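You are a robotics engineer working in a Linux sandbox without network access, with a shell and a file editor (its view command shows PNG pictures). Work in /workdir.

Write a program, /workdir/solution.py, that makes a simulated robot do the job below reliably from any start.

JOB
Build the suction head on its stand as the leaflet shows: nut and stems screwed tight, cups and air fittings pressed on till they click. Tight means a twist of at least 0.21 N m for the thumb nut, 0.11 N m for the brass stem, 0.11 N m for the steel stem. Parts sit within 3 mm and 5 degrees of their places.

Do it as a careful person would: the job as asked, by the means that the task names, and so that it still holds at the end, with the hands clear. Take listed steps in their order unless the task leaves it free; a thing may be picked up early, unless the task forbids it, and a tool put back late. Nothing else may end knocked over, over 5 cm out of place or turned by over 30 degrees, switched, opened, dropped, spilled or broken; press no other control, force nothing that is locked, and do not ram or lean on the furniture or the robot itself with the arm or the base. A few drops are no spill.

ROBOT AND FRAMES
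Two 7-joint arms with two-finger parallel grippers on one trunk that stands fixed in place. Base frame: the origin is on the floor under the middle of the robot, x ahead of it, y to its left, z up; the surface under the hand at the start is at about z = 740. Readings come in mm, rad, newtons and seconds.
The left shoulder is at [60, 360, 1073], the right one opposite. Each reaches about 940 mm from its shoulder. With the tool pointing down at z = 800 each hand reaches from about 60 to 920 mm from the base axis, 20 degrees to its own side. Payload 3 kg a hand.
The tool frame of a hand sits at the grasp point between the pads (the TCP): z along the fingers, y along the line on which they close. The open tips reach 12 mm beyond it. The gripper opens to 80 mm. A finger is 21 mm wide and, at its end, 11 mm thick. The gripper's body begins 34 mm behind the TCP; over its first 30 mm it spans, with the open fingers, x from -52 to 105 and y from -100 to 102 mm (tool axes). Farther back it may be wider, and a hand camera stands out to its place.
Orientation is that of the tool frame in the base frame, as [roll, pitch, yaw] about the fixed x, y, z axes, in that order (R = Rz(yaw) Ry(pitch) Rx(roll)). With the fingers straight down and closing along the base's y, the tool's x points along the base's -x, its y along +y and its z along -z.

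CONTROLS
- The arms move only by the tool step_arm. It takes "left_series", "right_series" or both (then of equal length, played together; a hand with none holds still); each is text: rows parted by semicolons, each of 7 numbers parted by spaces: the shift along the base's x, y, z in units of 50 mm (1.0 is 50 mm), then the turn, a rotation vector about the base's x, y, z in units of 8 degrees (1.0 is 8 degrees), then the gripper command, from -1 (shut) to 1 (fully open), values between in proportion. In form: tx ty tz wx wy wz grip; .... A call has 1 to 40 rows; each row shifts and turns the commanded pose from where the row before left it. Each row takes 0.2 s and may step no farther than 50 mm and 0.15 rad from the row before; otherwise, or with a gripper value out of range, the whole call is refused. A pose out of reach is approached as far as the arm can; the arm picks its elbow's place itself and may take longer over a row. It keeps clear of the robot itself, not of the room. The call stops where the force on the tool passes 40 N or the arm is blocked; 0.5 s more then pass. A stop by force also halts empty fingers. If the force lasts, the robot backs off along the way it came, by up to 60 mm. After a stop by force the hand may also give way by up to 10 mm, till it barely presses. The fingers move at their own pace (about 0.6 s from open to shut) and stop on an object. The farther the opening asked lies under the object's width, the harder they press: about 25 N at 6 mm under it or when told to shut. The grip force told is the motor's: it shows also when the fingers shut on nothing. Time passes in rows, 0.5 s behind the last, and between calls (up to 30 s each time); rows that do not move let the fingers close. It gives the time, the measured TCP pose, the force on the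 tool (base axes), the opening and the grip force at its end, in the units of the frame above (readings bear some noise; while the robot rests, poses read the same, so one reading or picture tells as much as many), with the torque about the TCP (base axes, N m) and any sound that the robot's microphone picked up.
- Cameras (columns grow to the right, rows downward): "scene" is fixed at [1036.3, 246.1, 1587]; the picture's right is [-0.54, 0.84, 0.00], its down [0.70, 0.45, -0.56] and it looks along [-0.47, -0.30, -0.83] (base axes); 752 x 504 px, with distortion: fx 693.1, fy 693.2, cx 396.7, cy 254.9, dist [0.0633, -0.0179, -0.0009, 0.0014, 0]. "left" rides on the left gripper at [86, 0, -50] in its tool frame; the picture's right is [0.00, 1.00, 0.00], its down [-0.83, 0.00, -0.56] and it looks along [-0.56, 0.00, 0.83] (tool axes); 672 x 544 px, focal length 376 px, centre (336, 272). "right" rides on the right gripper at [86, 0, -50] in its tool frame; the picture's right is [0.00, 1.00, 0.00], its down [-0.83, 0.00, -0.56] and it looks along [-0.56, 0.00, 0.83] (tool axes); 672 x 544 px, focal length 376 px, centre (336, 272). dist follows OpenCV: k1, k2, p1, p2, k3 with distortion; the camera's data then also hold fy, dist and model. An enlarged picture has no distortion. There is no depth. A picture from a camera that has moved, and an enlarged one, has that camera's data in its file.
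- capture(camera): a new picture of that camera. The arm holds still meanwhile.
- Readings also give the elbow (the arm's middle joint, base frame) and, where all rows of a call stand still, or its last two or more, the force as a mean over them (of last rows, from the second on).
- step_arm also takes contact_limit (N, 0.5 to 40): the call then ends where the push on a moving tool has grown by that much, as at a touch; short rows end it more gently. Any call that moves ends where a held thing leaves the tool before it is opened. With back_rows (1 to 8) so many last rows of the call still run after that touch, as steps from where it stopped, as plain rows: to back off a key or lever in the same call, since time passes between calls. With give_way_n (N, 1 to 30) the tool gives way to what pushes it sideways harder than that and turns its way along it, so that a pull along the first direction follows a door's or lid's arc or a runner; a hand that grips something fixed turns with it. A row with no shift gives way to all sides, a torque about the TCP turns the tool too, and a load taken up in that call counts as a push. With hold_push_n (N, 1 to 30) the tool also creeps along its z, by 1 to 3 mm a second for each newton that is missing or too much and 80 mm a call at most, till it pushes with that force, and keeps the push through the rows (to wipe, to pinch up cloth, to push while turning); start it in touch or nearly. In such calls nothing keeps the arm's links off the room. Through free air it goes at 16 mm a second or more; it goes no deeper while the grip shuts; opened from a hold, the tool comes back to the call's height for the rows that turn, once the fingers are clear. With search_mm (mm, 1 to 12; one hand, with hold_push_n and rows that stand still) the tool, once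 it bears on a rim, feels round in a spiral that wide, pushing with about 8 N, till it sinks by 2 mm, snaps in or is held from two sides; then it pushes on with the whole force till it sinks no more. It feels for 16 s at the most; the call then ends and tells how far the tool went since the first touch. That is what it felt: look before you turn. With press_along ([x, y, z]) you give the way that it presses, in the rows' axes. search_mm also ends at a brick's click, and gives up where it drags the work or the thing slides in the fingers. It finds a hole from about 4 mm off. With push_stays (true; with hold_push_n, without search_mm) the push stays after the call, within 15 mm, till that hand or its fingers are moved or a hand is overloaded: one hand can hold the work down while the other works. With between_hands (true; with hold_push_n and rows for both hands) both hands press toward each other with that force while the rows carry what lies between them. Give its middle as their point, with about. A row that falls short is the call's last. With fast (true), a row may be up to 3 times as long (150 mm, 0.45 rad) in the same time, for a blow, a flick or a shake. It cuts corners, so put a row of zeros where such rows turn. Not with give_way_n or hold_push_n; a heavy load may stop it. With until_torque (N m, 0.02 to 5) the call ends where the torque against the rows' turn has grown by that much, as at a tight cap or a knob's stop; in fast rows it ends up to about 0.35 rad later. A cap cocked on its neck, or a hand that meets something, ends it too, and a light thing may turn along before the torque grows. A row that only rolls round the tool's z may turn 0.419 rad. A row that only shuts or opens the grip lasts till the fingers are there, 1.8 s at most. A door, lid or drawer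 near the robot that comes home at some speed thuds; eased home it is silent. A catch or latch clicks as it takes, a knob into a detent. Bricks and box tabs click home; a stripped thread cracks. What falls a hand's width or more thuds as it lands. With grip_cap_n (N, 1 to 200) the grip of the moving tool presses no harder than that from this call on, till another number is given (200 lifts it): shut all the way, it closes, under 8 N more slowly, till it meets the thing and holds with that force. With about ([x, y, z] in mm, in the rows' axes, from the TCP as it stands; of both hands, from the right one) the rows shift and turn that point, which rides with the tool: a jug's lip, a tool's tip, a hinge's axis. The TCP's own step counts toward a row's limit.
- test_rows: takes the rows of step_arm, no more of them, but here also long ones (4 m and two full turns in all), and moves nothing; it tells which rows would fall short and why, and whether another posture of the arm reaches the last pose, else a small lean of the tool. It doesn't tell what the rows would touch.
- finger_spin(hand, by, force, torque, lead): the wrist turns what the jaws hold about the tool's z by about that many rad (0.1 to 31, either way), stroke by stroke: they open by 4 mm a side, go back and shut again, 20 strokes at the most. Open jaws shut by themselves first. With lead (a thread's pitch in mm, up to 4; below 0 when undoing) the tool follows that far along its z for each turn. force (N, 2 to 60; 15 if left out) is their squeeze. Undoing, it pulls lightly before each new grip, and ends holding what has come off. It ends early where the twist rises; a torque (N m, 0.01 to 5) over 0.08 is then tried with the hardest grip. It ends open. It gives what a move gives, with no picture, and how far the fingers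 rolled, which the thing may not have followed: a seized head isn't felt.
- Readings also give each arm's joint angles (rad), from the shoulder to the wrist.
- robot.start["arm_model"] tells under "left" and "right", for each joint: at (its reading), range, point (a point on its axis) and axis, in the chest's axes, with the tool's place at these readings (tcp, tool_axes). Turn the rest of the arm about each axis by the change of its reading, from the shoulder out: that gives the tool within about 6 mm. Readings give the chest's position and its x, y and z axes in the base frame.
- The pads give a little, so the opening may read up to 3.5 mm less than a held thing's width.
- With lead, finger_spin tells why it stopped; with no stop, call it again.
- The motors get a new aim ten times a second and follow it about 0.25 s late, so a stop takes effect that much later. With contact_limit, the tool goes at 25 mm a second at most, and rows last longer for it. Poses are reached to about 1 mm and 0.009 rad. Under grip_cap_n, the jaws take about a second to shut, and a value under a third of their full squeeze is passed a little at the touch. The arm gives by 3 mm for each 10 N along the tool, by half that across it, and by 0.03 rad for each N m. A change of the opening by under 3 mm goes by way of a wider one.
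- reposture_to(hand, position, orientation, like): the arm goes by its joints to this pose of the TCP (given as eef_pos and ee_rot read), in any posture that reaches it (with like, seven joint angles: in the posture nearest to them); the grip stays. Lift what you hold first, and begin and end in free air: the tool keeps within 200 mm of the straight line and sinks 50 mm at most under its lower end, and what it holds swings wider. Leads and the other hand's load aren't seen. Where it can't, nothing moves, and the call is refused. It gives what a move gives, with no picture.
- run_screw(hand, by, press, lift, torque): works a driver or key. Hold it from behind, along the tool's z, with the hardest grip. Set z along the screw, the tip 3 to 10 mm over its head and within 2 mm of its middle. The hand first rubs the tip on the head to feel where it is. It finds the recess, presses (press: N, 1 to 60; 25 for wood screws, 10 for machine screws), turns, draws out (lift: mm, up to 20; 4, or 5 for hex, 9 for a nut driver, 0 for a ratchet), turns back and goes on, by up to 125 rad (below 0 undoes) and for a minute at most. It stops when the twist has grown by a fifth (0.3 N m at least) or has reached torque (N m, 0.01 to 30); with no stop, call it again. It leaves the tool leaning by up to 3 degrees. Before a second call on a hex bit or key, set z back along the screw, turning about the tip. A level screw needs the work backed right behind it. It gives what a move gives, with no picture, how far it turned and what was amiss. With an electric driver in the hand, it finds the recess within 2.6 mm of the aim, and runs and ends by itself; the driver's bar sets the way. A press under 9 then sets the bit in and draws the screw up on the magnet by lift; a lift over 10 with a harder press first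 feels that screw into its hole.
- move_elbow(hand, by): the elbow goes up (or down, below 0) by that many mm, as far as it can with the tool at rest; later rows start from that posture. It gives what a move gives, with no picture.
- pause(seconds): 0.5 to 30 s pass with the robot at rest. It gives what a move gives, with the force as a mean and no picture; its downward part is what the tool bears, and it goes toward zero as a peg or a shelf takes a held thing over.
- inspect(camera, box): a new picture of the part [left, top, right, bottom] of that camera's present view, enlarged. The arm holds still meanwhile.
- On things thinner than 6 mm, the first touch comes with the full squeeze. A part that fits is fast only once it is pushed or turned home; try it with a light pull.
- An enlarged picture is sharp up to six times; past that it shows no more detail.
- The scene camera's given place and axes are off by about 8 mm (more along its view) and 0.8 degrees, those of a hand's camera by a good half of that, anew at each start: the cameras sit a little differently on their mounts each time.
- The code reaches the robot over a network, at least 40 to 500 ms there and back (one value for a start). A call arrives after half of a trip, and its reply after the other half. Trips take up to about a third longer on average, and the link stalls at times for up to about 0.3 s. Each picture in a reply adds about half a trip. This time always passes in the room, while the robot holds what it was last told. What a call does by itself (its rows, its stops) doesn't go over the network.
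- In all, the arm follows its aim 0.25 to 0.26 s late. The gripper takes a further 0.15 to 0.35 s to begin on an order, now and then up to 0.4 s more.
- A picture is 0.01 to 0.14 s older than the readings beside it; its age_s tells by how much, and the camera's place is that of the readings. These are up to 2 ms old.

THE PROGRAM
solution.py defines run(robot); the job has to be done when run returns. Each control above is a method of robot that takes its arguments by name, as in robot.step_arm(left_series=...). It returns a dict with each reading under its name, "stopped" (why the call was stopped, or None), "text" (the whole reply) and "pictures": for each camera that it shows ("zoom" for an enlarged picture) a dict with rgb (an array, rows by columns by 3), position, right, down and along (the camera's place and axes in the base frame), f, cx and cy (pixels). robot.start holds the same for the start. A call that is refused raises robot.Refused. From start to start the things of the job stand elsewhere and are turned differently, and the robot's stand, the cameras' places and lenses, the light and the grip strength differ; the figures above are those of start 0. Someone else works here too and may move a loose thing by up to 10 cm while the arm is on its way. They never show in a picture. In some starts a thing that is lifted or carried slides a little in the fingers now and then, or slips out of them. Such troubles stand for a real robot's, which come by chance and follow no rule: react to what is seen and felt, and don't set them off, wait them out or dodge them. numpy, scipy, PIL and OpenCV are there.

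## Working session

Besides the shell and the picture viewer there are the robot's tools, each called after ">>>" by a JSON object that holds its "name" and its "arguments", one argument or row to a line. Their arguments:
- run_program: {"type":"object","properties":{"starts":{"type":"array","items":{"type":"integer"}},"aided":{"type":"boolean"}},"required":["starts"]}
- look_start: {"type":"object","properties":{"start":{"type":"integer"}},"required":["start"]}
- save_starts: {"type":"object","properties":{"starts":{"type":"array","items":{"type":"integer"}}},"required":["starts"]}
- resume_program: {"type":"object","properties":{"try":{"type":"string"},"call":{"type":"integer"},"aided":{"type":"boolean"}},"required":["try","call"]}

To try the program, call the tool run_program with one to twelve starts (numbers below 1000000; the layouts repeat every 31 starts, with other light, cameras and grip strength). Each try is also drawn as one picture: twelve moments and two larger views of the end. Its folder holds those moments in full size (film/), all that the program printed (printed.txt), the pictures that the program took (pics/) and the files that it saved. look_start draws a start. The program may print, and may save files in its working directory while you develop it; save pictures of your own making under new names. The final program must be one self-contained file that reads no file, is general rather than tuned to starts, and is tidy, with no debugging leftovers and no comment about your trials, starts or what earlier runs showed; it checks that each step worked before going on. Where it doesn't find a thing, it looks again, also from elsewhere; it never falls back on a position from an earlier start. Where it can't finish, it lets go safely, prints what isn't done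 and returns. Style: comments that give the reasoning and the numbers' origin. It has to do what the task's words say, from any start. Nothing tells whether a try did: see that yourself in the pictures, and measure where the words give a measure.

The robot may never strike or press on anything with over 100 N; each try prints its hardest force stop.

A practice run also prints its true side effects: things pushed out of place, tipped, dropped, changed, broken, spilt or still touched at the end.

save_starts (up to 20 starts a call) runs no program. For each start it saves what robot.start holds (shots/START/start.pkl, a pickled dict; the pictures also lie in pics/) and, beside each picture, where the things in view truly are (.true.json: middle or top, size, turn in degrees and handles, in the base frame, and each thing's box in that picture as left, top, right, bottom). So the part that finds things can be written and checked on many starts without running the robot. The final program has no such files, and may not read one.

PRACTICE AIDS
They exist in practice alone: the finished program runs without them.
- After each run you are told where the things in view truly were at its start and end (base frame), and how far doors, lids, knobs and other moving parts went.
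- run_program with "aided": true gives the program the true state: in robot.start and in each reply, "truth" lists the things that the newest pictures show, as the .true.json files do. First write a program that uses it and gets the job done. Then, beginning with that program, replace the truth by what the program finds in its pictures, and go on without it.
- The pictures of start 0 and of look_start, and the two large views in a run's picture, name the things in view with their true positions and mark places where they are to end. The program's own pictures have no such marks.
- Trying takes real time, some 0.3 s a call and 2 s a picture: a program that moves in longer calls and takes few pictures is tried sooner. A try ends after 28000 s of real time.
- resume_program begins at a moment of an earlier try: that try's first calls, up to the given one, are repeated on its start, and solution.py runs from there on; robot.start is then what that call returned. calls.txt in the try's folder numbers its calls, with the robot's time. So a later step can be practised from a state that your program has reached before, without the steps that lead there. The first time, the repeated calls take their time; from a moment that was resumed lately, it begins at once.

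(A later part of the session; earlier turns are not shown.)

```bash
cd /workdir && cat src/80_job.py
```

```text
# ---------------------------------------------------------------------------
# The job: what to do next, and what to do when a step has failed.
# ---------------------------------------------------------------------------

class Job:
    SETBACKS = 12  # for each part
    STEPS = 40

    def __init__(self, robot):
        self.bench = Bench(robot)
        self.hands = Hands(self.bench)

    def in_the_way(self, part):
        """A loose part that has to go first: it lies on this one or at its seat, or could not be reached afterward."""
        bench = self.bench
        seated = Thing(part.shape, bench.seat(part))
        zone = footprint([seated], 6)
        for other in bench.loose():
            if other is part:
                continue
            on_it = other.gap(part.cloud) < 2.5 and other.middle[2] > part.cloud[:, 2].min() + 4
            if on_it or zone[Chart.cells(other.cloud)].any():
                return other
            now, then = (Planner(bench, other, bench.fixed() + more) for more in ([], [seated]))
            if not (other.stuck or then.can_hold(moving_grips(other), other.pose, 1.5)) \
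                    and now.can_hold(moving_grips(other), other.pose, 1.5):
                return other
        return None

    def hindrances(self, part, grips, goals):
        """The loose parts for which alone there is no plan, the nearest to the hand first."""
        plan = Planner(self.bench, part, self.bench.fixed()).plan(grips, goals) if self.bench.loose() != [part] else None
        if plan is None:
            return []
        hands = [(plan.grip.tool(pose, stance.spin).shifted(shift), stance.opening)
                 for pose, stance in ((part.skewed(plan.skew), plan.take), (plan.goal, plan.leave))
                 for shift in [0 * UP] + shifts_along(stance.way)]
        gaps = []
        for other in self.bench.loose():
            space = Space(self.bench, plan.arm, [other])
            gap = min(Hand(opening).gap(tool, other.cloud, 5) for tool, opening in hands)
            if other is not part and (gap < 2 or not space.reaches(hands[0][0])):
                gaps.append((gap, other))
        return [other for _, other in sorted(gaps, key=lambda pair: pair[0])]

    def next_places(self, part, waiting):
        """Where a part may go next, as lists of goals, the best list first. A part is stood up where it can,
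        and if its turn has come, then at a place from which it can be mounted. Else it is laid on its side."""
        bench, places = self.bench, functools.partial(self.bench.places, part, waiting=waiting)
        planner, seat, due = Planner(bench, part), [(0.0, bench.seat(part))], part is bench.next_part()
        if part.pose.tilt < 2.2 or not len(part.topples):
            if due:
                yield planner.leading_on(places(), mounting_grips(part), seat)
            yield places()
        if part.pose.tilt > 0.5 and part.leeway > 0.25:
            yield from (places(share * part.leeway) for share in (0.5, 1))
        if part.pose.tilt > 0.5 and len(part.topples):
            onward = (mounting_grips(part), seat) if due and part.shape is FITTING else (moving_grips(part), places())
            yield planner.leading_on(places(part.topples[0]), *onward)
            # The hand can turn it by little more than a right angle; let go a bit short, it drops on its side.
            for short in (0.0, 0.3, 0.55):
                yield places(part.topples[0] + short) if part.pose.tilt > 2.2 or not short else []

    def set_aside(self, part, waiting=()):
        """Puts a part on a free place in easy reach."""
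        bench = self.bench
        if part.pose.tilt > 0.01 and not part.examined:
            return bench.examine(part)
        planner = Planner(bench, part)
        for goals in self.next_places(part, waiting):
            plan = planner.plan(moving_grips(part), goals)
            note("aside", part.name, len(goals), plan and (plan.arm.name, round(plan.cost, 2), plan.grip.local.axis, plan.grip.local.p, plan.goal.p, round(plan.goal.tilt, 2), plan.skew, plan.take[2:]))
            if plan:
                return self.hands.take(part, plan) and self.hands.put_down(part, plan)
            for other in self.hindrances(part, moving_grips(part), goals):
                # One that waits for this part may itself be what hinders it; then it makes room first, if it can.
                if other not in waiting or waiting.count(other) < 2 and Planner(bench, other).can_hold(moving_grips(other), other.pose):
                    return self.set_aside(other, (*waiting, part))
        shove = None if bench.at_seat(part) else planner.shove()
        note("shove", part.name, shove and (shove[0].name, shove[1].p, shove[1].axis, shove[2]))
        if shove:
            return self.hands.shove(part, *shove)
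        others = [other for other in bench.near(part) if other in bench.loose() and other not in waiting]
        if others:
            return self.set_aside(min(others, key=lambda other: other.gap(part.cloud)), (*waiting, part))
        part.forget()
        part.stuck = True
        bench.blocked.clear()
        raise Setback(f"there is no way to grip the {part.name}")

    def advance(self, part):
        """One step toward having the part in its place."""
        bench = self.bench
        for other in bench.parts:
            if other.pose is None and other.last_place is not None and not (other is part and part.lifted):
                bench.look_after(other)
            # Were it something else, the part itself might be in the way unseen.
            if other in bench.loose() and other.uncertain and len(other.misses) < 2:
                return bench.examine(other)
        if part.pose is None:
            # A part that hasn't shown yet may be hidden by one that lies across it.
            cover = [other for other in bench.loose() if other.pose.tilt > 0.01 and not (other.lifted or other.stuck)]
            return self.set_aside(cover[0]) if cover and not part.lifted else bench.seek(part)
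        if (part.twist or part.clicks) and bench.at_seat(part):
            return self.finish(part)
        other = self.in_the_way(part)
        # A lying part is stood up first, but for a fitting: so near the mat, the tipped hand has hardly room for that.
        if other or part.pose.tilt > 0.01 and not (part.shape is FITTING and part.pose.lying and part.examined):
            return self.set_aside(other, (part,)) if other else self.set_aside(part)
        goals = [(0.0, bench.seat(part))]
        plan = Planner(bench, part).plan(mounting_grips(part), goals)
        note("plan", part.name, plan and (plan.arm.name, round(plan.cost, 2), plan.grip.local.axis, plan.grip.along, plan.grip.local.p, plan.take[2:], plan.leave[2:]))
        if plan is None:
            others = self.hindrances(part, mounting_grips(part), goals)
            self.set_aside(others[0], (part,)) if others else self.set_aside(part)
        elif self.hands.take(part, plan):
            self.hands.mount(part, plan)

    def finish(self, part):
        """A part that is on its thread or in its hole already may be fast there; pulling it would lift the whole head."""
        seat = self.bench.seat(part)
        part.clicked &= part.pose.p[2] < seat.p[2] + 2.5
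        if part.clicked:
            part.pose, part.done = seat, True
            return
        plan = Planner(self.bench, part).plan_from(seat, mounting_grips(part), [(0.0, seat)])
        if plan is None:
            raise Setback(f"there is no way to grip the {part.name} at its seat")
        if self.hands.grasp(part, plan):
            self.hands.fasten(part, plan, plan.arm.pose.raised(seat.p[2] - part.pose.p[2]))

    def recover(self):
        """Gets the hand out and empty: a part that it still holds is set down on a free place, or else where it was."""
        bench, arm = self.bench, self.bench.working
        if arm.load and arm.hover is not None and self.hands.has_caught(arm):
            part = arm.load
            self.hands.let_go(arm, arm.plan.leave.opening)
            part.pose = bench.seat(part)
            part.forget()
        self.hands.withdraw(arm)
        if arm.load:
            part, plan = arm.load, arm.plan
            leave = Planner(bench, part).leave(arm, plan.grip, plan.take.spin, bench.places(part, round(plan.goal.tilt, 2)))
            self.hands.put_down(part, Plan(arm, plan.grip, plan.take, *(leave or (plan.take, arm.origin))))

    def persist(self, step, done, aim):
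        """Repeats a step till it is done, recovering from each setback."""
        setbacks, trouble = 0, None
        for _ in range(self.STEPS):
            try:
                if trouble:
                    self.recover()
                if isinstance(trouble, Obstructed) and setbacks > 1:
                    self.bench.look_all_over()
                trouble = None
                if done():
                    return
                checkpoint(self, "step " + aim)
                step()
            except Setback as setback:
                note("SETBACK", setback)
                setbacks, trouble = setbacks + setback.weight, setback
                if setbacks >= self.SETBACKS:
                    raise
        raise Setback(f"there are too many steps to {aim}")

    def centre(self):
        """The play of the pins lets the head's tip swing by about as much as is allowed, so it is left in the middle."""
        bench, cup = self.bench, self.bench.parts[8]
        planner, across = Planner(bench, cup), (0.0, np.pi)
        for grip, arm in itertools.product(mounting_grips(cup), sorted(bench.arms, key=bench.toll)):
            stance = planner.best_stance(arm, grip, cup.pose, across)
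            if stance and any(self.hands.centre(Plan(arm, grip, stance, stance, cup.pose), beyond) for beyond in (0, 0.6, 0.6, 0)):
                return
            if stance:
                break
        print(f"The head stays {np.degrees(bench.swing):.1f} degrees off the stand's line.")

    def inspect(self):
        """A last look from three sides at the cups and fittings. Any that doesn't sit right counts as not done."""
        bench = self.bench
        views = bench.views_of(bench.stand.pose.out([105, 0, 100]), 250, 200)
        for pair in (bench.parts[7:9], bench.parts[9:]) if views else ():
            poses = [bench.find_at_seat(part, views) for part in pair]
            for part, pose, twin in zip(pair, poses, poses[::-1]):
                if pose is None or length(pose.p - part.pose.p) > 3:
                    part.forget()
                elif twin and pose.p[2] > twin.p[2] + 1 and not part.doubted:
                    # Short of its click a part stands 1.5 mm higher; the pictures tell that to about 0.3 mm.
                    part.done, part.clicked, part.doubted = False, False, True

    def build(self):
        bench, asides = self.bench, itertools.cycle((0, 100, -40))
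        self.persist(lambda: bench.first_look(next(asides)), lambda: bench.arms[0].camera.known, "find the stand")
        self.assemble()

    def mount_all(self):
        for part in self.bench.parts:
            self.persist(lambda: self.advance(part), lambda: part.done, f"mount the {part.name}")

    def assemble(self):
        for _ in range(3):
            self.mount_all()
            checkpoint(self, "end")
            try:
                self.centre()
            except Setback:
                self.recover()
            self.inspect()
            if self.bench.next_part() is None:
                return

    def stand_back(self):
        """Whatever has happened, the hands end empty and clear."""
        for step in (self.recover, self.recover, *(functools.partial(self.bench.go_home, arm) for arm in self.bench.arms)):
            try:
                step()
            except Setback as setback:
                print(f"While standing back: {setback}.")


def run(robot):
    job = Job(robot)
    try:
        job.build()
    except Setback as setback:
        print(f"Giving up: {setback}.")
    if job.bench.stand:
        job.stand_back()
    undone = [part.name for part in job.bench.parts if not part.done]
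    print("Not done: " + ", ".join(undone) if undone else "The suction head is built.")
```

```bash
cd /workdir && cat src/70_hands.py
```

```text
# ---------------------------------------------------------------------------
# Taking, carrying and fitting the parts.
# ---------------------------------------------------------------------------

DOWN = [0, 0, -1]


class Hands:
    """The single moves of the job, each checked by sight and by feel."""

    def __init__(self, bench):
        self.bench = bench

    # Seeing.

    def sight(self, arm, part):
        """Finds a part again, close to where it is thought to be, from where the hand is. Tells how far off that was."""
        views, others = [arm.view(part.middle, 2.2 * part.shape.radius + 20)], self.bench.near(part)
        if part.shape is ARM:
            views.append(arm.view(part.pose.p, 90))
        turning = 0.1 * bool(part.period or part.pose.tilt > 0.01)
        thing = Thing(part.shape, best_match(part.shape, [part.pose], square(6, 1.5), views, 2, others, True)[1])
        share = fit(thing, views, [3, 3, 0, 0, 0, turning], others=others)
        score = likeness(thing, NO_SHIFT, views, 1, others, True)[0]
        note("sight", part.name, thing.pose.p - part.pose.p, wrap(thing.pose.yaw - part.pose.yaw), share, score)
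        # A sheen can take the colour from a part; then its edges have to fit all the better.
        if score < (0.3 if share > 0.8 else 0.6) * part.sure or share < 0.5:
            part.miss()
            raise Setback(f"the {part.name} isn't where it should be")
        off, part.pose = length(thing.middle - part.middle), thing.pose
        return off

    def check_hold(self, arm):
        """Measures how far the part has slid down between the fingers. One picture tells no depth,
        so the part is kept on the plumb line on which it was taken."""
        part = arm.load
        if part.shape is ARM:
            return self.check_long_hold(arm)
        if unit((arm.pose @ LENS).p - part.middle)[2] > 0.95:
            return None  # from straight above, a slide doesn't show
        view = arm.view(part.middle - 8 * UP, min(110, 2.2 * part.shape.radius + 35))
        pose, slides, found = view.tool @ arm.hold, np.arange(-1.5, 48, 1.5), []
        scores = likeness(Thing(part.shape, pose), -slides[:, None] * UP, [view], 2, past_fingers=True)
        for slide in {0.0, slides[scores.argmax()]}:
            thing = Thing(part.shape, pose.raised(-slide))
            share = fit(thing, [view], [0.03, 0.03, 1.5, 0, 0, 0.03 * bool(part.period)])
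            score = likeness(thing, NO_SHIFT, [view], 1, past_fingers=True)[0]
            note("hold", part.name, slide, thing.pose.p - pose.p, wrap(thing.pose.yaw - pose.yaw), share, score, arm.width)
            found.append((share * score * (0.8 if slide else 1), share, thing.pose))
        _, share, pose = max(found, key=lambda match: match[0])
        # A part that has slid has mostly tipped as well, and then its edges fit less well.
        if share > 0.45 or length(pose.p - part.pose.p) > 4:
            arm.hold = view.tool.inverse() @ pose
        if share < 0.3 or length(arm.hold.p - arm.taken.p) > 4:
            raise Setback(f"the {part.name} has slid in the fingers")

    def check_long_hold(self, arm):
        """The tool arm is large enough for one picture to tell its whole pose. As it tapers, the pads
        meet it at two points only: it may pivot about them, or be squeezed out toward its hub."""
        view, best = arm.view(), (0.0, None)
        pose = view.tool @ arm.hold
        for slide, pivot in itertools.product((0, -5), (0, 0.08, -0.08, 0.16, -0.16)):
            thing = Thing(ARM, pose.turned(pose.R[:, 1] * pivot, view.tool.p + 8 * view.tool.axis).shifted(pose.R[:, 0] * slide))
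            share = fit(thing, [view], [4, 1, 3, 0.01, 0.08, 0.02], (4, 3, 2, 1.2, 0.8, 0.5, 0.4), axes=pose.R)
            best = max(best, (share, thing.pose), key=lambda match: match[0])
            if share > 0.8:
                break
        note("hold arm", pose.into(best[1].p), turn_of(pose.R.T @ best[1].R) * 1000, best[0], slide, pivot, arm.width)
        if best[0] > 0.55:
            arm.hold = view.tool.inverse() @ best[1]
            arm.load.pose = arm.pose @ arm.hold
        slid = arm.hold.into([0, 0, 8]) - arm.taken.into([0, 0, 8])
        if best[0] < 0.55 or abs(slid[0]) > 9 or slid[2] > 5.5 or angle_between(arm.hold.axis, arm.taken.axis) > 0.2:
            raise Setback("the tool arm has slid in the fingers")

    def measure_stud(self, arm, hover):
        """The tool arm in the hand hides the stud, so the hand steps to either side. Measured with
        the same camera as the tool arm, the stud shares its errors. Gives how far it is off."""
        bench, flange, views = self.bench, self.bench.parts[0], []
        for side in (-1, 1):
            if bench.go_if_free(arm, hover.shifted(hover.R[:, 1] * 48 * side)):
                views.append(arm.view(flange.pose.out(UP * 40), 80))
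                views[-1].screens.append(Thing(ARM, arm.load.pose))
        thing = Thing(FLANGE, flange.pose)
        share = fit(thing, views, [2, 2, 2 * (len(views) > 1), 0, 0, 0.015], (3, 2, 1.2, 0.8, 0.5, 0.4), bench.near(flange))
        note("stud", flange.pose.into(thing.pose.p), wrap(thing.pose.yaw - flange.pose.yaw), share)
        return (thing.pose.p - flange.pose.p) * (share > 0.45)

    def measure_head(self, arm, spot):
        """Finds the flange on the stand; or the tool arm once it is on, and with it how far the head has swung.
        Gives how far it stands off the stand's middle."""
        bench, swings = self.bench, self.bench.parts[2].done
        guide = bench.parts[2 * swings]
        views, others = [arm.view(spot, 85), arm.view()], bench.near(guide) + [arm.load] * bool(arm.load)
        poses = [bench.seat(guide).turned(UP * (swing - bench.swing)) for swing in np.arange(-5 * swings, 5 * swings + 1) / 100]
        # Where little of it shows, its colour may mislead; so its edges are also sought from where it was before.
        guesses = best_match(guide.shape, poses, square(1.5, 1.5), views, 1.5, others, True)[1], bench.seat(guide)
        share, thing = max(((fit(thing, views, [1, 1, 0, 0, 0, 0.015 * swings], others=others), thing)
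                            for thing in (Thing(guide.shape, guess) for guess in guesses)), key=lambda match: match[0])
        off = thing.pose.p - bench.seat(guide).p
        note("head", off, bench.swing, wrap(thing.pose.yaw - bench.stand.pose.yaw), share)
        if share < 0.45 or length(off) > 2.5:
            return np.zeros(3)
        bench.swung(wrap(thing.pose.yaw - bench.stand.pose.yaw))
        return off

    # Going in among things, and out again.

    def approach(self, arm, tool, way, height):
        """From free air along a stance's way, to so high over the tool's pose. False if the hand met something."""
        arm.hover, above = tool.p + way, tool.raised(way[2])
        return arm.follow(line(arm.pose, above, 8) + line(above, tool.raised(height), 10), contact_limit=6)

    def withdraw(self, arm):
        """Back the way it came: up, and then out."""
        if arm.hover is not None:
            above = arm.pose.raised(max(0.0, arm.hover[2] - arm.pose.p[2]))
            if not arm.follow(line(arm.pose, above, 12) + line(above, Pose(arm.hover, above.R), 12), contact_limit=15):
                raise Setback(f"the {arm.name} hand is caught")
            arm.hover = None

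    def grasp(self, part, plan):
        """False if the part turns out to stand a little elsewhere, so that the plan has to be made anew."""
        arm, bench, (_, spin, opening, way) = plan.arm, self.bench, plan.take
        tool = plan.grip.tool(part.skewed(plan.skew), spin)
        bench.send(arm, tool, way, opening)
        # Should the part not show from here, the next plan comes from another side.
        bench.blocked.append(tool)
        off = self.sight(arm, part)
        bench.blocked.pop()
        if off > 2.5:
            return False
        pose = part.skewed(plan.skew)
        tool = plan.grip.tool(pose, spin)
        if self.approach(arm, tool, way, 5):
            # On a thin part every millimetre of pad counts, so the fingertips feel for what it lies on.
            arm.lower(tool, -1.2 * plan.grip.thin, 2, contact_limit=3)
        if arm.pose.p[2] > tool.p[2] + 2.5:
            bench.blocked.append(tool)
            part.forget()
            raise Obstructed(f"the hand met something beside the {part.name}")
        # A part that doesn't stand may be caught on a slope, and the full squeeze would then shoot it away.
        for squeeze, most in ((5, 12), (200, 2.5))[part.pose.tilt < 0.01:]:
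            arm.grip(0, squeeze)
            if arm.stopped:
                # A fingertip has caught on what the part lies on, and that has halted the fingers.
                arm.move(arm.pose.raised(1))
                arm.grip(0, squeeze)
            note("width", arm.width, plan.grip.width, arm.pose.p - tool.p, squeeze)
            # The pads give by up to 3.5 mm (task sheet).
            if not -4 < arm.width - plan.grip.width < most:
                part.forget()
                arm.grip(opening)
                raise Setback(f"the fingers didn't close on the {part.name} as they should")
        # Closing, the pads bring it to their middle and square to them.
        hold, pads = arm.pose.inverse() @ pose, plan.grip.tool(Pose(), spin)
        centre = hold.out(pads.p)
        hold = hold.turned(turn_of(swing(hold.R @ pads.R[:, 1], [0, 1, 0])), centre).shifted(-centre * [0, 1, 0])
        arm.load, arm.hold, arm.taken, arm.plan, arm.origin = part, hold, hold, plan, pose
        arm.handled, part.examined = part, False
        return True

    def take(self, part, plan):
        if not self.grasp(part, plan):
            return False
        part.lifted, part.clicked, part.doubted, part.stuck = True, False, False, False
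        self.withdraw(plan.arm)
        self.check_hold(plan.arm)
        return True

    def leaving(self, plan, goal):
        """The tool's pose that puts the part, as it is held now, at the goal."""
        return plan.turned(goal) @ plan.arm.hold.inverse()

    def let_go(self, arm, opening):
        arm.load = None
        arm.grip(opening)

    def put_down(self, part, plan):
        """Down till it touches the mat: that holds also if it hangs lower than was thought."""
        arm, tool = plan.arm, self.leaving(plan, plan.goal)
        self.bench.go_over(arm, tool, plan.leave.way)
        if self.approach(arm, tool, plan.leave.way, 5):
            arm.move(tool.raised(-4), 1.5, contact_limit=3)
        note("put down", part.name, arm.pose.p - tool.p, arm.force, bool(arm.stopped))
        self.let_go(arm, plan.leave.opening)
        part.pose = plan.turned(plan.goal).shifted((arm.pose.p - tool.p) * [1, 1, 0])
        self.withdraw(arm)
        if plan.goal.tilt > 0.01 or part.period and arm.origin.tilt > 0.01:
            # On its side it settles and may roll, and where one that lay has its holes isn't sure: it is looked for anew.
            part.forget()
        else:
            self.sight(arm, part)

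    def shove(self, part, arm, tool, push, goal):
        self.bench.send(arm, tool, UP * HOVER, 0.0)
        if self.approach(arm, tool, UP * HOVER, 0):
            arm.move(tool.shifted(push), 4, contact_limit=8)
            note("shoved", arm.pose.p - tool.p, push, arm.force, arm.stopped)
            arm.move(arm.pose.shifted(-4 * unit(push)))
            arm.hover, part.pose = arm.pose.p + UP * HOVER, goal
        self.bench.blocked.append(tool)
        part.forget()
        self.withdraw(arm)

    # Fitting a part.

    def line_up(self, part, plan):
        """Brings the part over its seat, measures both once more, and gives the seat as this camera sees it."""
        arm, bench, off = plan.arm, self.bench, np.zeros(3)
        bench.go_over(arm, self.leaving(plan, bench.seat(part)), plan.leave.way)
        if part.shape is ARM:
            off = self.measure_stud(arm, arm.pose)
            bench.go_over(arm, self.leaving(plan, bench.seat(part)), plan.leave.way)
        elif part.shape is not FLANGE:
            off = self.measure_head(arm, bench.seat(part).p + UP * part.entry)
        self.check_hold(arm)
        return bench.seat(part).shifted(off)

    def find_stud(self, part, plan, seat):
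        """The least push on its hub makes the tool arm pivot in the fingers, so the stud can't be felt for.
        The hub is dipped onto it by 4.5 mm, and a picture tells whether it has stayed behind."""
        arm = plan.arm
        for _ in range(3):
            hub = arm.hold.p
            arm.lower(self.leaving(plan, seat), part.entry - 4.5, 2, contact_limit=5)
            note("dip", seat.into(part.pose.p), arm.scatter, bool(arm.stopped))
            self.check_hold(arm)
            if length(arm.hold.p - hub) < 1.2:
                return
            arm.move(self.leaving(plan, seat).raised(part.entry + 4), 4, contact_limit=6)
        raise Setback("the tool arm misses the stud")

    def enter(self, arm, part, tool):
        """Lowers the part till it bears. Where that is on a rim or a pin, it is felt round for the way in."""
        def left():
            return 0.0 if part.clicked else arm.pose.p[2] - tool.p[2]

        arm.lower(tool, -2, 3, contact_limit=5)
        note("lower", part.name, arm.pose.p - tool.p, arm.force, bool(arm.stopped))
        for width in (3, 4, 6):
            # A stem that stands on the rim of its hole is only 2 mm short, and would fall once it is let go.
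            if left() < part.driven + (0.9 if part.twist and width == 3 else 1.8) or left() > part.entry + 3.5:
                break
            if part.period and left() < part.entry - 4 or part.period and width > 3:
                # Its holes have to meet two pins: under a light push it is turned to and fro.
                hub = part.pose.p
                arm.follow([arm.pose.turned(UP * 0.07 * np.sin(a), hub) for a in np.arange(1, 17) * np.pi / 8],
                           hold_push_n=4, press_along=DOWN, give_way_n=4)
                note("wiggle", arm.pose.p - tool.p, arm.force, arm.stopped)
            if left() > part.driven + 1.8 or part.twist:
                arm.rest(5, hold_push_n=8, search_mm=width, press_along=DOWN)
                note("search", arm.pose.p - tool.p, arm.force, arm.stopped)
        if left() > part.driven + 1.8:
            raise Obstructed(f"the {part.name} doesn't go in")

    def screw(self, arm, part, tool):
        """Spins it down, a minute at a time. The light grip for that may slip on a part that is home,
        so each time it is then tried with the hardest grip, for half as much twist again as is asked."""
        arm.load, wide = None, arm.width + 14
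        for _ in range(6):
            # M8 has a pitch of 1.25 mm.
            arm.call("finger_spin", hand=arm.name, by=31, force=20, torque=1.5 * part.twist, lead=1.25)
            arm.order = arm.width
            note("spin", arm.pose.p - tool.p, arm.width, arm.text[arm.text.find("fingers rolled"):].replace("\n", " "))
            arm.grip(wide)
            arm.unroll()
            # The strokes let the hand wander. It is put back, and never lower than where the part ends.
            start = Pose([*tool.p[:2], np.clip(arm.pose.p[2] - 1, tool.p[2], tool.p[2] + part.driven)], arm.pose.R)
            arm.move(start)
            arm.grip(0)
            if arm.width < 3:
                break
            arm.follow([arm.pose.turned(-UP * 0.04 * row) for row in range(1, 21)], until_torque=1.5 * part.twist)
            note("twist", arm.angles, arm.force, arm.width, wrap(arm.pose.yaw - start.yaw), arm.stopped)
            tight = "torque" in (arm.stopped or "")
            arm.grip(wide)
            if tight:
                return
        part.forget()
        arm.grip(wide)
        raise Setback(f"the {part.name} doesn't get tight")

    def press(self, arm, part):
        """Harder and harder till it clicks. One that has clicked before and only looked high may stay silent."""
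        for push in (12, 20, 30):
            if not part.clicked:
                arm.rest(5, hold_push_n=push, press_along=DOWN)
                note("press", push, part.pose.p - self.bench.seat(part).p, arm.force, arm.width, arm.stopped, part.clicked)
        part.clicked |= part.doubted
        if not part.clicked:
            raise Setback(f"the {part.name} doesn't click")

    def has_caught(self, arm):
        """Whether the load has caught at its seat, by a pull too light to lift the head (4.4 N with the nut on)."""
        part = arm.load
        off = part.pose.p - self.bench.seat(part).p
        if not (part.twist or part.clicks) or length(off[:2]) > 8 or off[2] > part.entry + 12 or part.clicked:
            return part.clicked
        arm.rest(5, hold_push_n=1, press_along=DOWN)
        if arm.move(arm.pose.raised(10), 1, contact_limit=4):
            return False
        arm.rest(5, hold_push_n=2, press_along=DOWN)
        return True

    def fasten(self, part, plan, tool):
        arm, bench = plan.arm, self.bench
        self.enter(arm, part, tool)
        if part.twist:
            self.screw(arm, part, tool)
        elif part.clicks:
            self.press(arm, part)
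        if not part.twist:
            self.let_go(arm, plan.leave.opening)
        part.pose, part.done, arm.failures = bench.seat(part), True, 0
        self.withdraw(arm)
        if part.clicks and not part.clicked:
            part.forget()
            raise Setback(f"the {part.name} has come loose again")
        if not part.clicks:
            self.measure_head(arm, part.pose.p + UP * part.entry)
            self.sight(arm, part)
            part.pose = bench.seat(part)

    def mount(self, part, plan):
        checkpoint(self, "holding " + part.name)
        arm, seat = plan.arm, self.line_up(part, plan)
        tool = self.leaving(plan, seat)
        if not self.approach(arm, tool, plan.leave.way, part.entry + 4) and length((arm.pose.p - tool.p)[:2]) > 4:
            self.bench.blocked.append(tool)
            raise Obstructed(f"the hand met something beside the {part.name}'s seat")
        if part.shape is ARM:
            self.find_stud(part, plan, seat)
        self.fasten(part, plan, self.leaving(plan, seat))

    def centre(self, plan, beyond):
        """Shuts the fingers round the outer cup where that should be, which swings the head there.
        As the pads and the arm give a little, they may aim beyond, by a share of what is amiss."""
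        arm, cup, (_, spin, opening, way) = plan.arm, self.bench.parts[8], plan.take
        self.bench.send(arm, plan.grip.tool(cup.pose, spin), way, opening)
        self.measure_head(arm, cup.pose.p - 50 * UP)
        if abs(self.bench.swing) < 0.007:
            return True
        tool = plan.grip.tool(self.bench.stand.pose @ upright([0, 0, 0], -beyond * self.bench.swing) @ cup.seat, spin)
        if self.approach(arm, tool, way, 4) and arm.lower(tool, 0, 2, contact_limit=6):
            arm.grip(0)
            note("centred", arm.pose.p - tool.p, arm.force, arm.width)
            arm.grip(opening)
        self.withdraw(arm)
        return False
```

```bash
cd /workdir && cat src/55_bench.py
```

```text
# ---------------------------------------------------------------------------
# The bench as it is known, and the looking that keeps it known.
# ---------------------------------------------------------------------------

class Bench:
    # Places and yaws from which a hand's camera, 20 degrees off the vertical, takes in the whole bench.
    # The fingertips then are 360 mm up, a hand's width over the leaflet.
    LOOKOUTS = [([400, -60, 460], 0.0), ([600, 230, 450], -1.57), ([800, -20, 450], -3.13)]

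    def __init__(self, robot):
        self.arms = [Arm(robot, "left"), Arm(robot, "right")]
        self.working = self.arms[0]
        self.table = 740.0  # "about", by the task sheet; measured along with the stand
        self.stand = self.tray = self.leaflet = self.mat = None
        self.bare = np.zeros(Chart.GRID.shape[:2], bool)  # where the mat holds nothing but known things
        self.parts = parts_of_the_job()
        self.swing = 0.0  # pins and dowels have play, so the head can swing about its stud by a degree or two
        self.blocked = []  # tool poses that were tried in vain

    # What is where.

    def other(self, arm):
        return self.arms[arm is self.arms[0]]

    def loose(self):
        return [part for part in self.parts if part.pose and not part.done and all(part is not arm.load for arm in self.arms)]

    def next_part(self):
        return next((part for part in self.parts if not part.done), None)

    def fixed(self):
        return [self.stand, self.tray, self.leaflet] + [part for part in self.parts if part.done]

    def things(self):
        return self.fixed() + self.loose()

    def near(self, thing, within=60):
        return [other for other in self.things() if other is not thing and other.gap(thing.cloud[::5]) < within]

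    def seat(self, part):
        return self.stand.pose @ upright([0, 0, 0], self.swing) @ part.seat

    def swung(self, swing):
        self.swing = swing
        for part in self.parts:
            if part.done:
                part.pose = self.seat(part)

    def workplace(self):
        """The mat in front of the leaflet and beside its end near the robot, as far as a tipped hand reaches.
        Parts may overhang the mat's edge."""
        shoulders = np.min([np.linalg.norm((Chart.GRID - arm.joints.shoulder)[..., :2], axis=2) for arm in self.arms], axis=0)
        along, behind, _ = np.moveaxis(self.leaflet.pose.into(Chart.GRID), 2, 0)
        beside = along * np.sign(self.leaflet.pose.into(np.zeros(3))[0]) > 215
        return (self.mat > -12) & (behind < np.where(beside, 130, 10)) & (shoulders < 940)

    def has_failed(self, tool):
        return any(length(tool.p - bad.p) < 12 and abs(tool.R[:, 1] @ bad.R[:, 1]) > 0.9 and tool.axis @ bad.axis > 0.98
                   for bad in self.blocked)

    def toll(self, arm):
        """What it costs a plan to change arms, to bring in one whose camera isn't checked, or one that found no way."""
        return 0.4 * (arm is not self.working) + 0.8 * (not arm.camera.known) + 0.7 * arm.failures

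    def places(self, part, tilt=0.0, waiting=()):
        """Free places on the mat for a part, as (cost, pose), cheapest first. Good ones are near, well away from other
        things and from the mat's edge, in easy reach of a hand that points down, and a hand's width from parts that wait."""
        def clearance(blocked):
            return ndimage.distance_transform_edt(~blocked) * Chart.CELL

        free = clearance(footprint([thing for thing in self.things() if thing is not part]) | ~(self.bare & self.workplace()))
        prices = 0.04 * np.maximum(0, 35 - free) + 0.03 * np.maximum(0, 55 - clearance(footprint([self.stand]))) \
            + 0.04 * np.maximum(0, 50 - self.mat) + 99 * (free < 10)
        if waiting:
            prices += 0.03 * np.maximum(0, 110 - clearance(footprint(waiting)))
        spots = Chart.GRID[::8, ::8][free[::8, ::8] > 14] + UP * self.table
        away = np.linalg.norm((spots - part.middle)[:, :2], axis=1)
        reach = np.min([self.toll(arm) + 0.02 * np.maximum(0, np.linalg.norm((spots - arm.joints.shoulder)[:, :2], axis=1) - 700)
                        for arm in self.arms], axis=0)
        places = []
        for yaw in np.arange(0, 6.2, np.pi / 4) if tilt else np.arange(0, part.period, np.pi / 4) if part.period else [0.0]:
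            outline = part.resting(np.zeros(3), yaw, tilt).out(part.shape.cloud[::9])
            costs = prices[Chart.cells(spots[:, None] + outline)].max(1) + reach + 0.003 * away + 0.5 * (away < 25)
            for _ in range(3 if tilt or part.period else 8):
                if len(costs) and costs.min() < 99:
                    spot = spots[costs.argmin()]
                    places.append((costs.min(), part.resting(spot, yaw, tilt)))
                    costs[np.linalg.norm(spots - spot, axis=1) < 45] = 99
        return sorted(places, key=lambda place: place[0])

    # Getting about.

    def home(self, arm):
        """High in front of the shoulder, out of the other arm's way. Any nearer, and the elbow would swing outward."""
        return Pose([540, 360 * arm.side, self.table + 500], tool_axes(0))

    def go(self, arm, goal, onward=None):
        """Brings a hand to a pose by a free way, with the other one at home."""
        self.go_home(self.other(arm))
        self.working = arm
        self.travel(arm, goal, onward)

    def go_over(self, arm, tool, way):
        """To the free end of the way to a tool pose. If the arm can't do that, the next plan avoids the pose."""
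        try:
            self.go(arm, tool.shifted(way), tool)
        except NoWay:
            self.blocked.append(tool)
            arm.failures += 1
            raise

    def send(self, arm, tool, way, opening):
        """Brings an empty hand to its work; if that is its first, by way of checking its camera."""
        if not arm.camera.known:
            self.calibrate(arm, [])
        arm.order = opening
        self.go_over(arm, tool, way)

    def go_home(self, arm):
        if length(arm.pose.p - self.home(arm).p) > 30:
            self.travel(arm, self.home(arm))

    def travel(self, arm, goal, onward=None):
        poses = Space(self, arm).route(goal, onward)
        if poses is None or (abs(arm.angles[2]) > 0.6 and arm.angles[1] > 0.3):
            # The elbow has drifted to one side; on top, it leaves the arm the most room.
            arm.call("move_elbow", hand=arm.name, by=100)
            note("elbow", arm.angles, poses is None, arm.stopped)
            poses = Space(self, arm).route(goal, onward)
        if poses is None and (self.unwind(arm, goal) or self.rise(arm) and self.unwind(arm, goal)):
            poses = Space(self, arm).route(goal, onward)
        if poses is None:
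            raise NoWay(f"there is no free way for the {arm.name} hand")
        if not arm.follow(poses + [goal]):
            raise Setback(f"the {arm.name} hand was stopped on its way: {arm.stopped}")
        if length(arm.pose.p - goal.p) > 8:
            raise NoWay(f"the {arm.name} hand fell short")

    def rise(self, arm):
        """The last way out for an arm that is wound up: straight up as far as it gets, and there into the usual posture."""
        height = self.table + 370 - arm.pose.p[2]
        if height < 20 or arm.hover is not None:
            return False
        arm.move(arm.pose.raised(height), 20, contact_limit=8)
        note("risen", arm.angles, arm.pose.p, arm.stopped)
        # While the posture changes, the tool may sink by 50 mm (task sheet) and swing over the finished head.
        return Space(self, arm).lowest(arm.pose) > 200 and self.reposture(arm, self.waiting_place(arm))

    def waiting_place(self, arm):
        return Pose([540, 150 * arm.side, self.table + 400], tool_axes(-0.6 * arm.side))

    def reposture(self, arm, pose):
        arm.call("reposture_to", hand=arm.name, position=pose.p.tolist(), like=arm.joints.solve(pose).tolist(),
                 orientation=Rotation.from_matrix(pose.R).as_euler("xyz").tolist())
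        note("unwound", arm.angles, arm.pose.p, arm.stopped)
        return True

    def unwind(self, arm, goal):
        """The joints drift as the tool turns. High in front of the shoulder there is room to take up
        the usual posture again, if possible with the tool turned as at the goal already."""
        shoulder, space = arm.joints.shoulder * [1, 1, 0], Space(self, arm)
        toward = Pose(shoulder + 540 * level(bearing(goal.p - shoulder)) + UP * (self.table + 370), goal.R)
        for pose in (toward, self.waiting_place(arm)):
            poses = space.route(pose) if space.reaches(pose) else None
            if poses is not None and arm.follow(poses + [pose]):
                return self.reposture(arm, pose)
        return False

    # Looking.

    def lookouts(self, aside=0.0):
        return [staring(np.array(place) + [0, aside, self.table], 0, pitched(yaw, 0.25)) for place, yaw in self.LOOKOUTS]

    def first_look(self, aside):
        """Finds the fixtures and then the parts. Till then the hands stay above anything that a bench may hold."""
        (left, right), views = self.arms, []
        for arm in self.arms:
            arm.move(arm.pose.raised(max(0.0, self.table + 390 - arm.pose.p[2])), 40)
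        right.move(self.home(right), 45)
        for pose in self.lookouts(aside)[::-1 if aside > 0 else 1]:
            left.follow(line(left.pose, pose, 45) + [pose] * 2)
            views.append(left.panorama())
        if not (left.camera.balance(views) and self.find_fixtures(views)):
            raise Lost("the stand and the leaflet are nowhere to be seen")
        self.calibrate(left, views)
        self.survey(views, self.workplace())
        for part in self.parts:
            part.last_place = None if part.pose else self.beneath_head()

    def beneath_head(self):
        return self.stand.pose.out([80, 0, 0])

    def find_fixtures(self, views):
        camera = views[0].camera
        camera.error = Pose()
        stand = find_stand(views, self.table)
        share = stand and fit_with_camera(stand, views, [15, 15, 4, 0, 0, 0.1], camera)
        note("stand", share)
        leaflet = find_leaflet(views, stand) if stand and share > 0.6 else None
        if leaflet is None:
            return False
        share = fit(leaflet, views, [15, 15, 0, 0, 0, 0.1], (16, 12, 8, 5, 3, 2))
        note("leaflet", share, leaflet.pose.p, leaflet.pose.yaw)
        # Its pale edges tell its place to about 3 mm, and a touch would move it: it counts as standing that much nearer.
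        leaflet.pose = leaflet.pose @ Pose([0, -3, 0])
        self.stand, self.leaflet, self.tray = stand, leaflet, Thing(TRAY, stand.pose @ TRAY_ON_BENCH)
        self.table = stand.pose.p[2]
        self.mat = mat_outline(views, self.table)
        return True

    def viewpoint(self, arm, point, distance, yaw, pitch, space):
        """A free pose from which the camera looks at a point, as near to the wish as can be; None if there is none."""
        for more, turned, tipped in sorted(itertools.product((0, 40, 90), np.arange(-3, 3.1, 0.3), (0, 0.3, -0.3, 0.6)),
                                           key=lambda c: c[0] / 80 + abs(c[1]) + 1.5 * abs(c[2])):
            pose = staring(point, distance + more, pitched(yaw + turned, pitch + tipped))
            if arm.joints.may_reach(pose) and space.lowest(pose) > 85 and space.hand_gap(pose, 80) > 20 \
                    and space.reaches(pose) and in_sight(point[None], (pose @ LENS).p, [self.leaflet])[0]:
                return pose
        return None

    def go_if_free(self, arm, pose):
        """One place to look from is as good as the next, so those without a way to them are left out."""
        arm.order = arm.order if arm.load else 80.0
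        try:
            self.go(arm, pose)
        except NoWay:
            return False
        return True

    def calibrate(self, arm, views):
        """The camera's mount is off by some mm. Seen from all round, the stand stays put only if that is allowed for."""
        seat, space = self.stand.pose.out([0, 0, SEAT_TOP]), Space(self, arm)
        ahead = bearing(seat - arm.joints.shoulder)
        first = arm is self.arms[0]
        for yaw, pitch in ((-3.0, 0.0), (-2.0, 0.7), (-1.0, 0.0), (0.2, 0.0), (1.4, 0.5)):
            pose = self.viewpoint(arm, seat, 170, ahead + yaw * arm.side, pitch, space)
            if pose and self.go_if_free(arm, pose):
                views = views + [arm.view(seat, 110)]
                if not first and len(views) < 4:
                    views.append(arm.view())
        if len(views) < 5 or not (first or arm.camera.balance(views[1:4:2])):
            raise Setback(f"the {arm.name} camera doesn't get to see the stand")
        freedom = [5, 5, 4, 0, 0, 0.02] if first else [0.5, 0.5, 0.3, 0, 0, 0.002]
        stand, others = Thing(STAND, self.stand.pose), self.near(self.stand)
        if not first:
            fit_with_camera(stand, views, freedom, arm.camera, others)
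        share = fit(stand, views, freedom, (4, 3, 2, 1.5, 1, 0.7, 0.5, 0.4), others, [arm.camera])
        note("calibrated", arm.name, share, stand.pose.p, stand.pose.yaw, arm.camera.shift, arm.camera.error.p)
        if share < 0.6:
            raise Setback(f"the {arm.name} camera's pictures of the stand don't agree")
        for part in self.loose():
            part.pose = part.pose.raised(stand.pose.p[2] - self.table)
        arm.camera.known, self.stand.pose, self.table = True, stand.pose, stand.pose.p[2]
        self.tray.pose = self.stand.pose @ TRAY_ON_BENCH

    def views_of(self, spot, distance, size):
        """Pictures of a place, so many mm across, from up to three sides; by the other arm if this one can't get there."""
        views = []
        for arm in sorted(self.arms, key=self.toll):
            ahead, space = bearing(spot - arm.joints.shoulder), Space(self, arm)
            for yaw in (-2.7, -1.0, 0.7)[::-1 if arm.angles[6] > -0.8 else 1]:
                pose = self.viewpoint(arm, spot, distance, ahead + yaw * arm.side, 0.15, space)
                if pose and not arm.camera.known:
                    self.calibrate(arm, [])
                if pose and self.go_if_free(arm, pose):
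                    views.append(arm.view(spot, size))
            if views:
                break
        return views

    def stand_on_support(self, part):
        """A part that stands has its foot at the height of what is under it, which is known better than pictures tell."""
        if part.pose.tilt < 0.01:
            plumb = part.pose.out(part.shape.middle * [1, 1, 0]) + UP * np.arange(5, -5, -0.1)[:, None]
            solid = np.min([plumb[:, 2] - self.table] + [thing.distance(plumb) for thing in self.near(part, 10)], axis=0) < 0.05
            if solid.any() and not solid[0]:
                part.pose = part.pose.raised(plumb[solid.argmax(), 2] - part.pose.p[2])

    def survey(self, views, region):
        """Forgets the parts in the region that are no longer where they were, and looks for all that are missing:
        the plain ones first, so that they are ruled out for the rest."""
        if not views:
            raise NoWay("no hand gets to where it could look")
        for part in self.loose():
            if region[Chart.cells(part.middle)] \
                    and best_match(part.shape, [part.pose], square(3, 1.5), views, 2, self.near(part))[0] < 0.65 * part.sure:
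                note("gone", part.name)
                part.forget()
        for part in (self.parts[k] for k in (2, 0, 1, 4, 5, 8, 7, 9, 10, 6, 3)):
            if part.pose is None:
                score, pose = Finder(views, self.things(), self.table, region).search(part)
                note("search", part.name, score, pose and pose.p, pose and pose.tilt)
                if score > 0.8 * part.sure:
                    part.pose, part.uncertain = pose, score < part.sure or pose.tilt > 0.01
                    self.stand_on_support(part)
        seen = Chart.layers(views, "mat", self.table).max(0)
        bare = ndimage.binary_closing((seen.filled(0) > 0.5) | footprint(self.things(), 8), iterations=3)
        self.bare = np.where(region & ~np.ma.getmaskarray(seen), bare, self.bare)

    def look_round(self, spot):
        """Someone may move a thing by 100 mm (task sheet); one that fell seldom gets farther."""
        spot = np.array([*spot[:2], self.table + 15])
        views = self.views_of(spot, 280, 320)
        if views:
            self.survey(views, self.workplace() & (np.linalg.norm((Chart.GRID - spot)[..., :2], axis=2) < 135))

    def look_after(self, part):
        """A part that is missing may lie on a place thought to be free, or where the tool arm is to go."""
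        self.look_round(part.last_place)
        if part.pose is None and not self.parts[2].done and length(part.last_place - self.beneath_head()) > 40:
            self.look_round(self.beneath_head())
        part.last_place = None

    def look_all_over(self):
        arm = self.arms[0]
        self.survey([arm.panorama() for pose in self.lookouts() if self.go_if_free(arm, pose)], self.workplace())

    def find_at_seat(self, part, views):
        """Looks for a part on or in its seat, anywhere from home to just about to enter."""
        seat, others = self.seat(part), [other for other in self.fixed() if other is not part]
        poses = [seat @ upright([0, 0, 0], yaw) for yaw in (np.arange(0, np.pi, 0.2) if part.period == np.pi else [0.0])]
        shifts = np.concatenate([square(3, 1.5) + UP * height for height in np.arange(0, part.entry + 2, 1.5)])
        thing = Thing(part.shape, best_match(part.shape, poses, shifts, views, 2, others)[1])
        share = fit(thing, views, [1.5, 1.5, 2, 0, 0, 0.05 * bool(part.period)], others=others)
        score = likeness(thing, NO_SHIFT, views, 1, others)[0]
        note("at seat?", part.name, thing.pose.p - seat.p, wrap(thing.pose.yaw - seat.yaw), share, score)
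        return thing.pose if score > 0.7 * part.sure and share > 0.55 else None

    def at_seat(self, part):
        off = part.pose.p - self.seat(part).p
        return part.pose.tilt < 0.01 and length(off[:2]) < 5 and -3 < off[2] < part.entry + 3

    def seek(self, part):
        """Looks where it was last, then all over, then at one piece of the bench after the other from nearer by."""
        seated = Thing(part.shape, self.seat(part))
        if part.last_place is not None and length((part.last_place - seated.middle)[:2]) < 25:
            part.pose = self.find_at_seat(part, self.views_of(seated.middle, 190, 2.2 * part.shape.radius + 40))
        if part.last_place is not None and part.pose is None:
            self.look_round(part.last_place)
        if part.pose is None:
            self.look_all_over()
        for spot in Chart.GRID[20::85, 20::85][ndimage.binary_dilation(self.workplace(), iterations=20)[20::85, 20::85]]:
            if part.pose is None:
                self.look_round(spot)
        if part.pose is None:
            raise Lost(f"the {part.name} is nowhere to be seen")

    def examine(self, part):
        """Whether it is the part at all, and how it lies, has to be seen from close by and from several sides."""
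        part.uncertain = False
        views = self.views_of(part.middle, 170 + part.shape.radius, 2.2 * part.shape.radius + 40)
        others, before, leaning = self.near(part), part.pose, 0.2 * (part.pose.tilt > 0.01)
        part.pose = best_match(part.shape, [part.pose], square(6, 1.5), views, 2, others)[1]
        share = fit(part, views, [3, 3, 3, leaning, leaning, 0.2], (3, 2, 1.5, 1, 0.7, 0.5, 0.4), others)
        score = likeness(part, NO_SHIFT, views, 1, others)[0]
        note("examined", part.name, part.pose.p - before.p, before.tilt, part.pose.tilt, share, score)
        part.examined = True
        if score < 0.7 * part.sure or share < 0.48:
            part.miss()
        elif part.pose.tilt < 0.03:
            part.pose = upright(part.pose.p, part.pose.yaw)
            self.stand_on_support(part)
```

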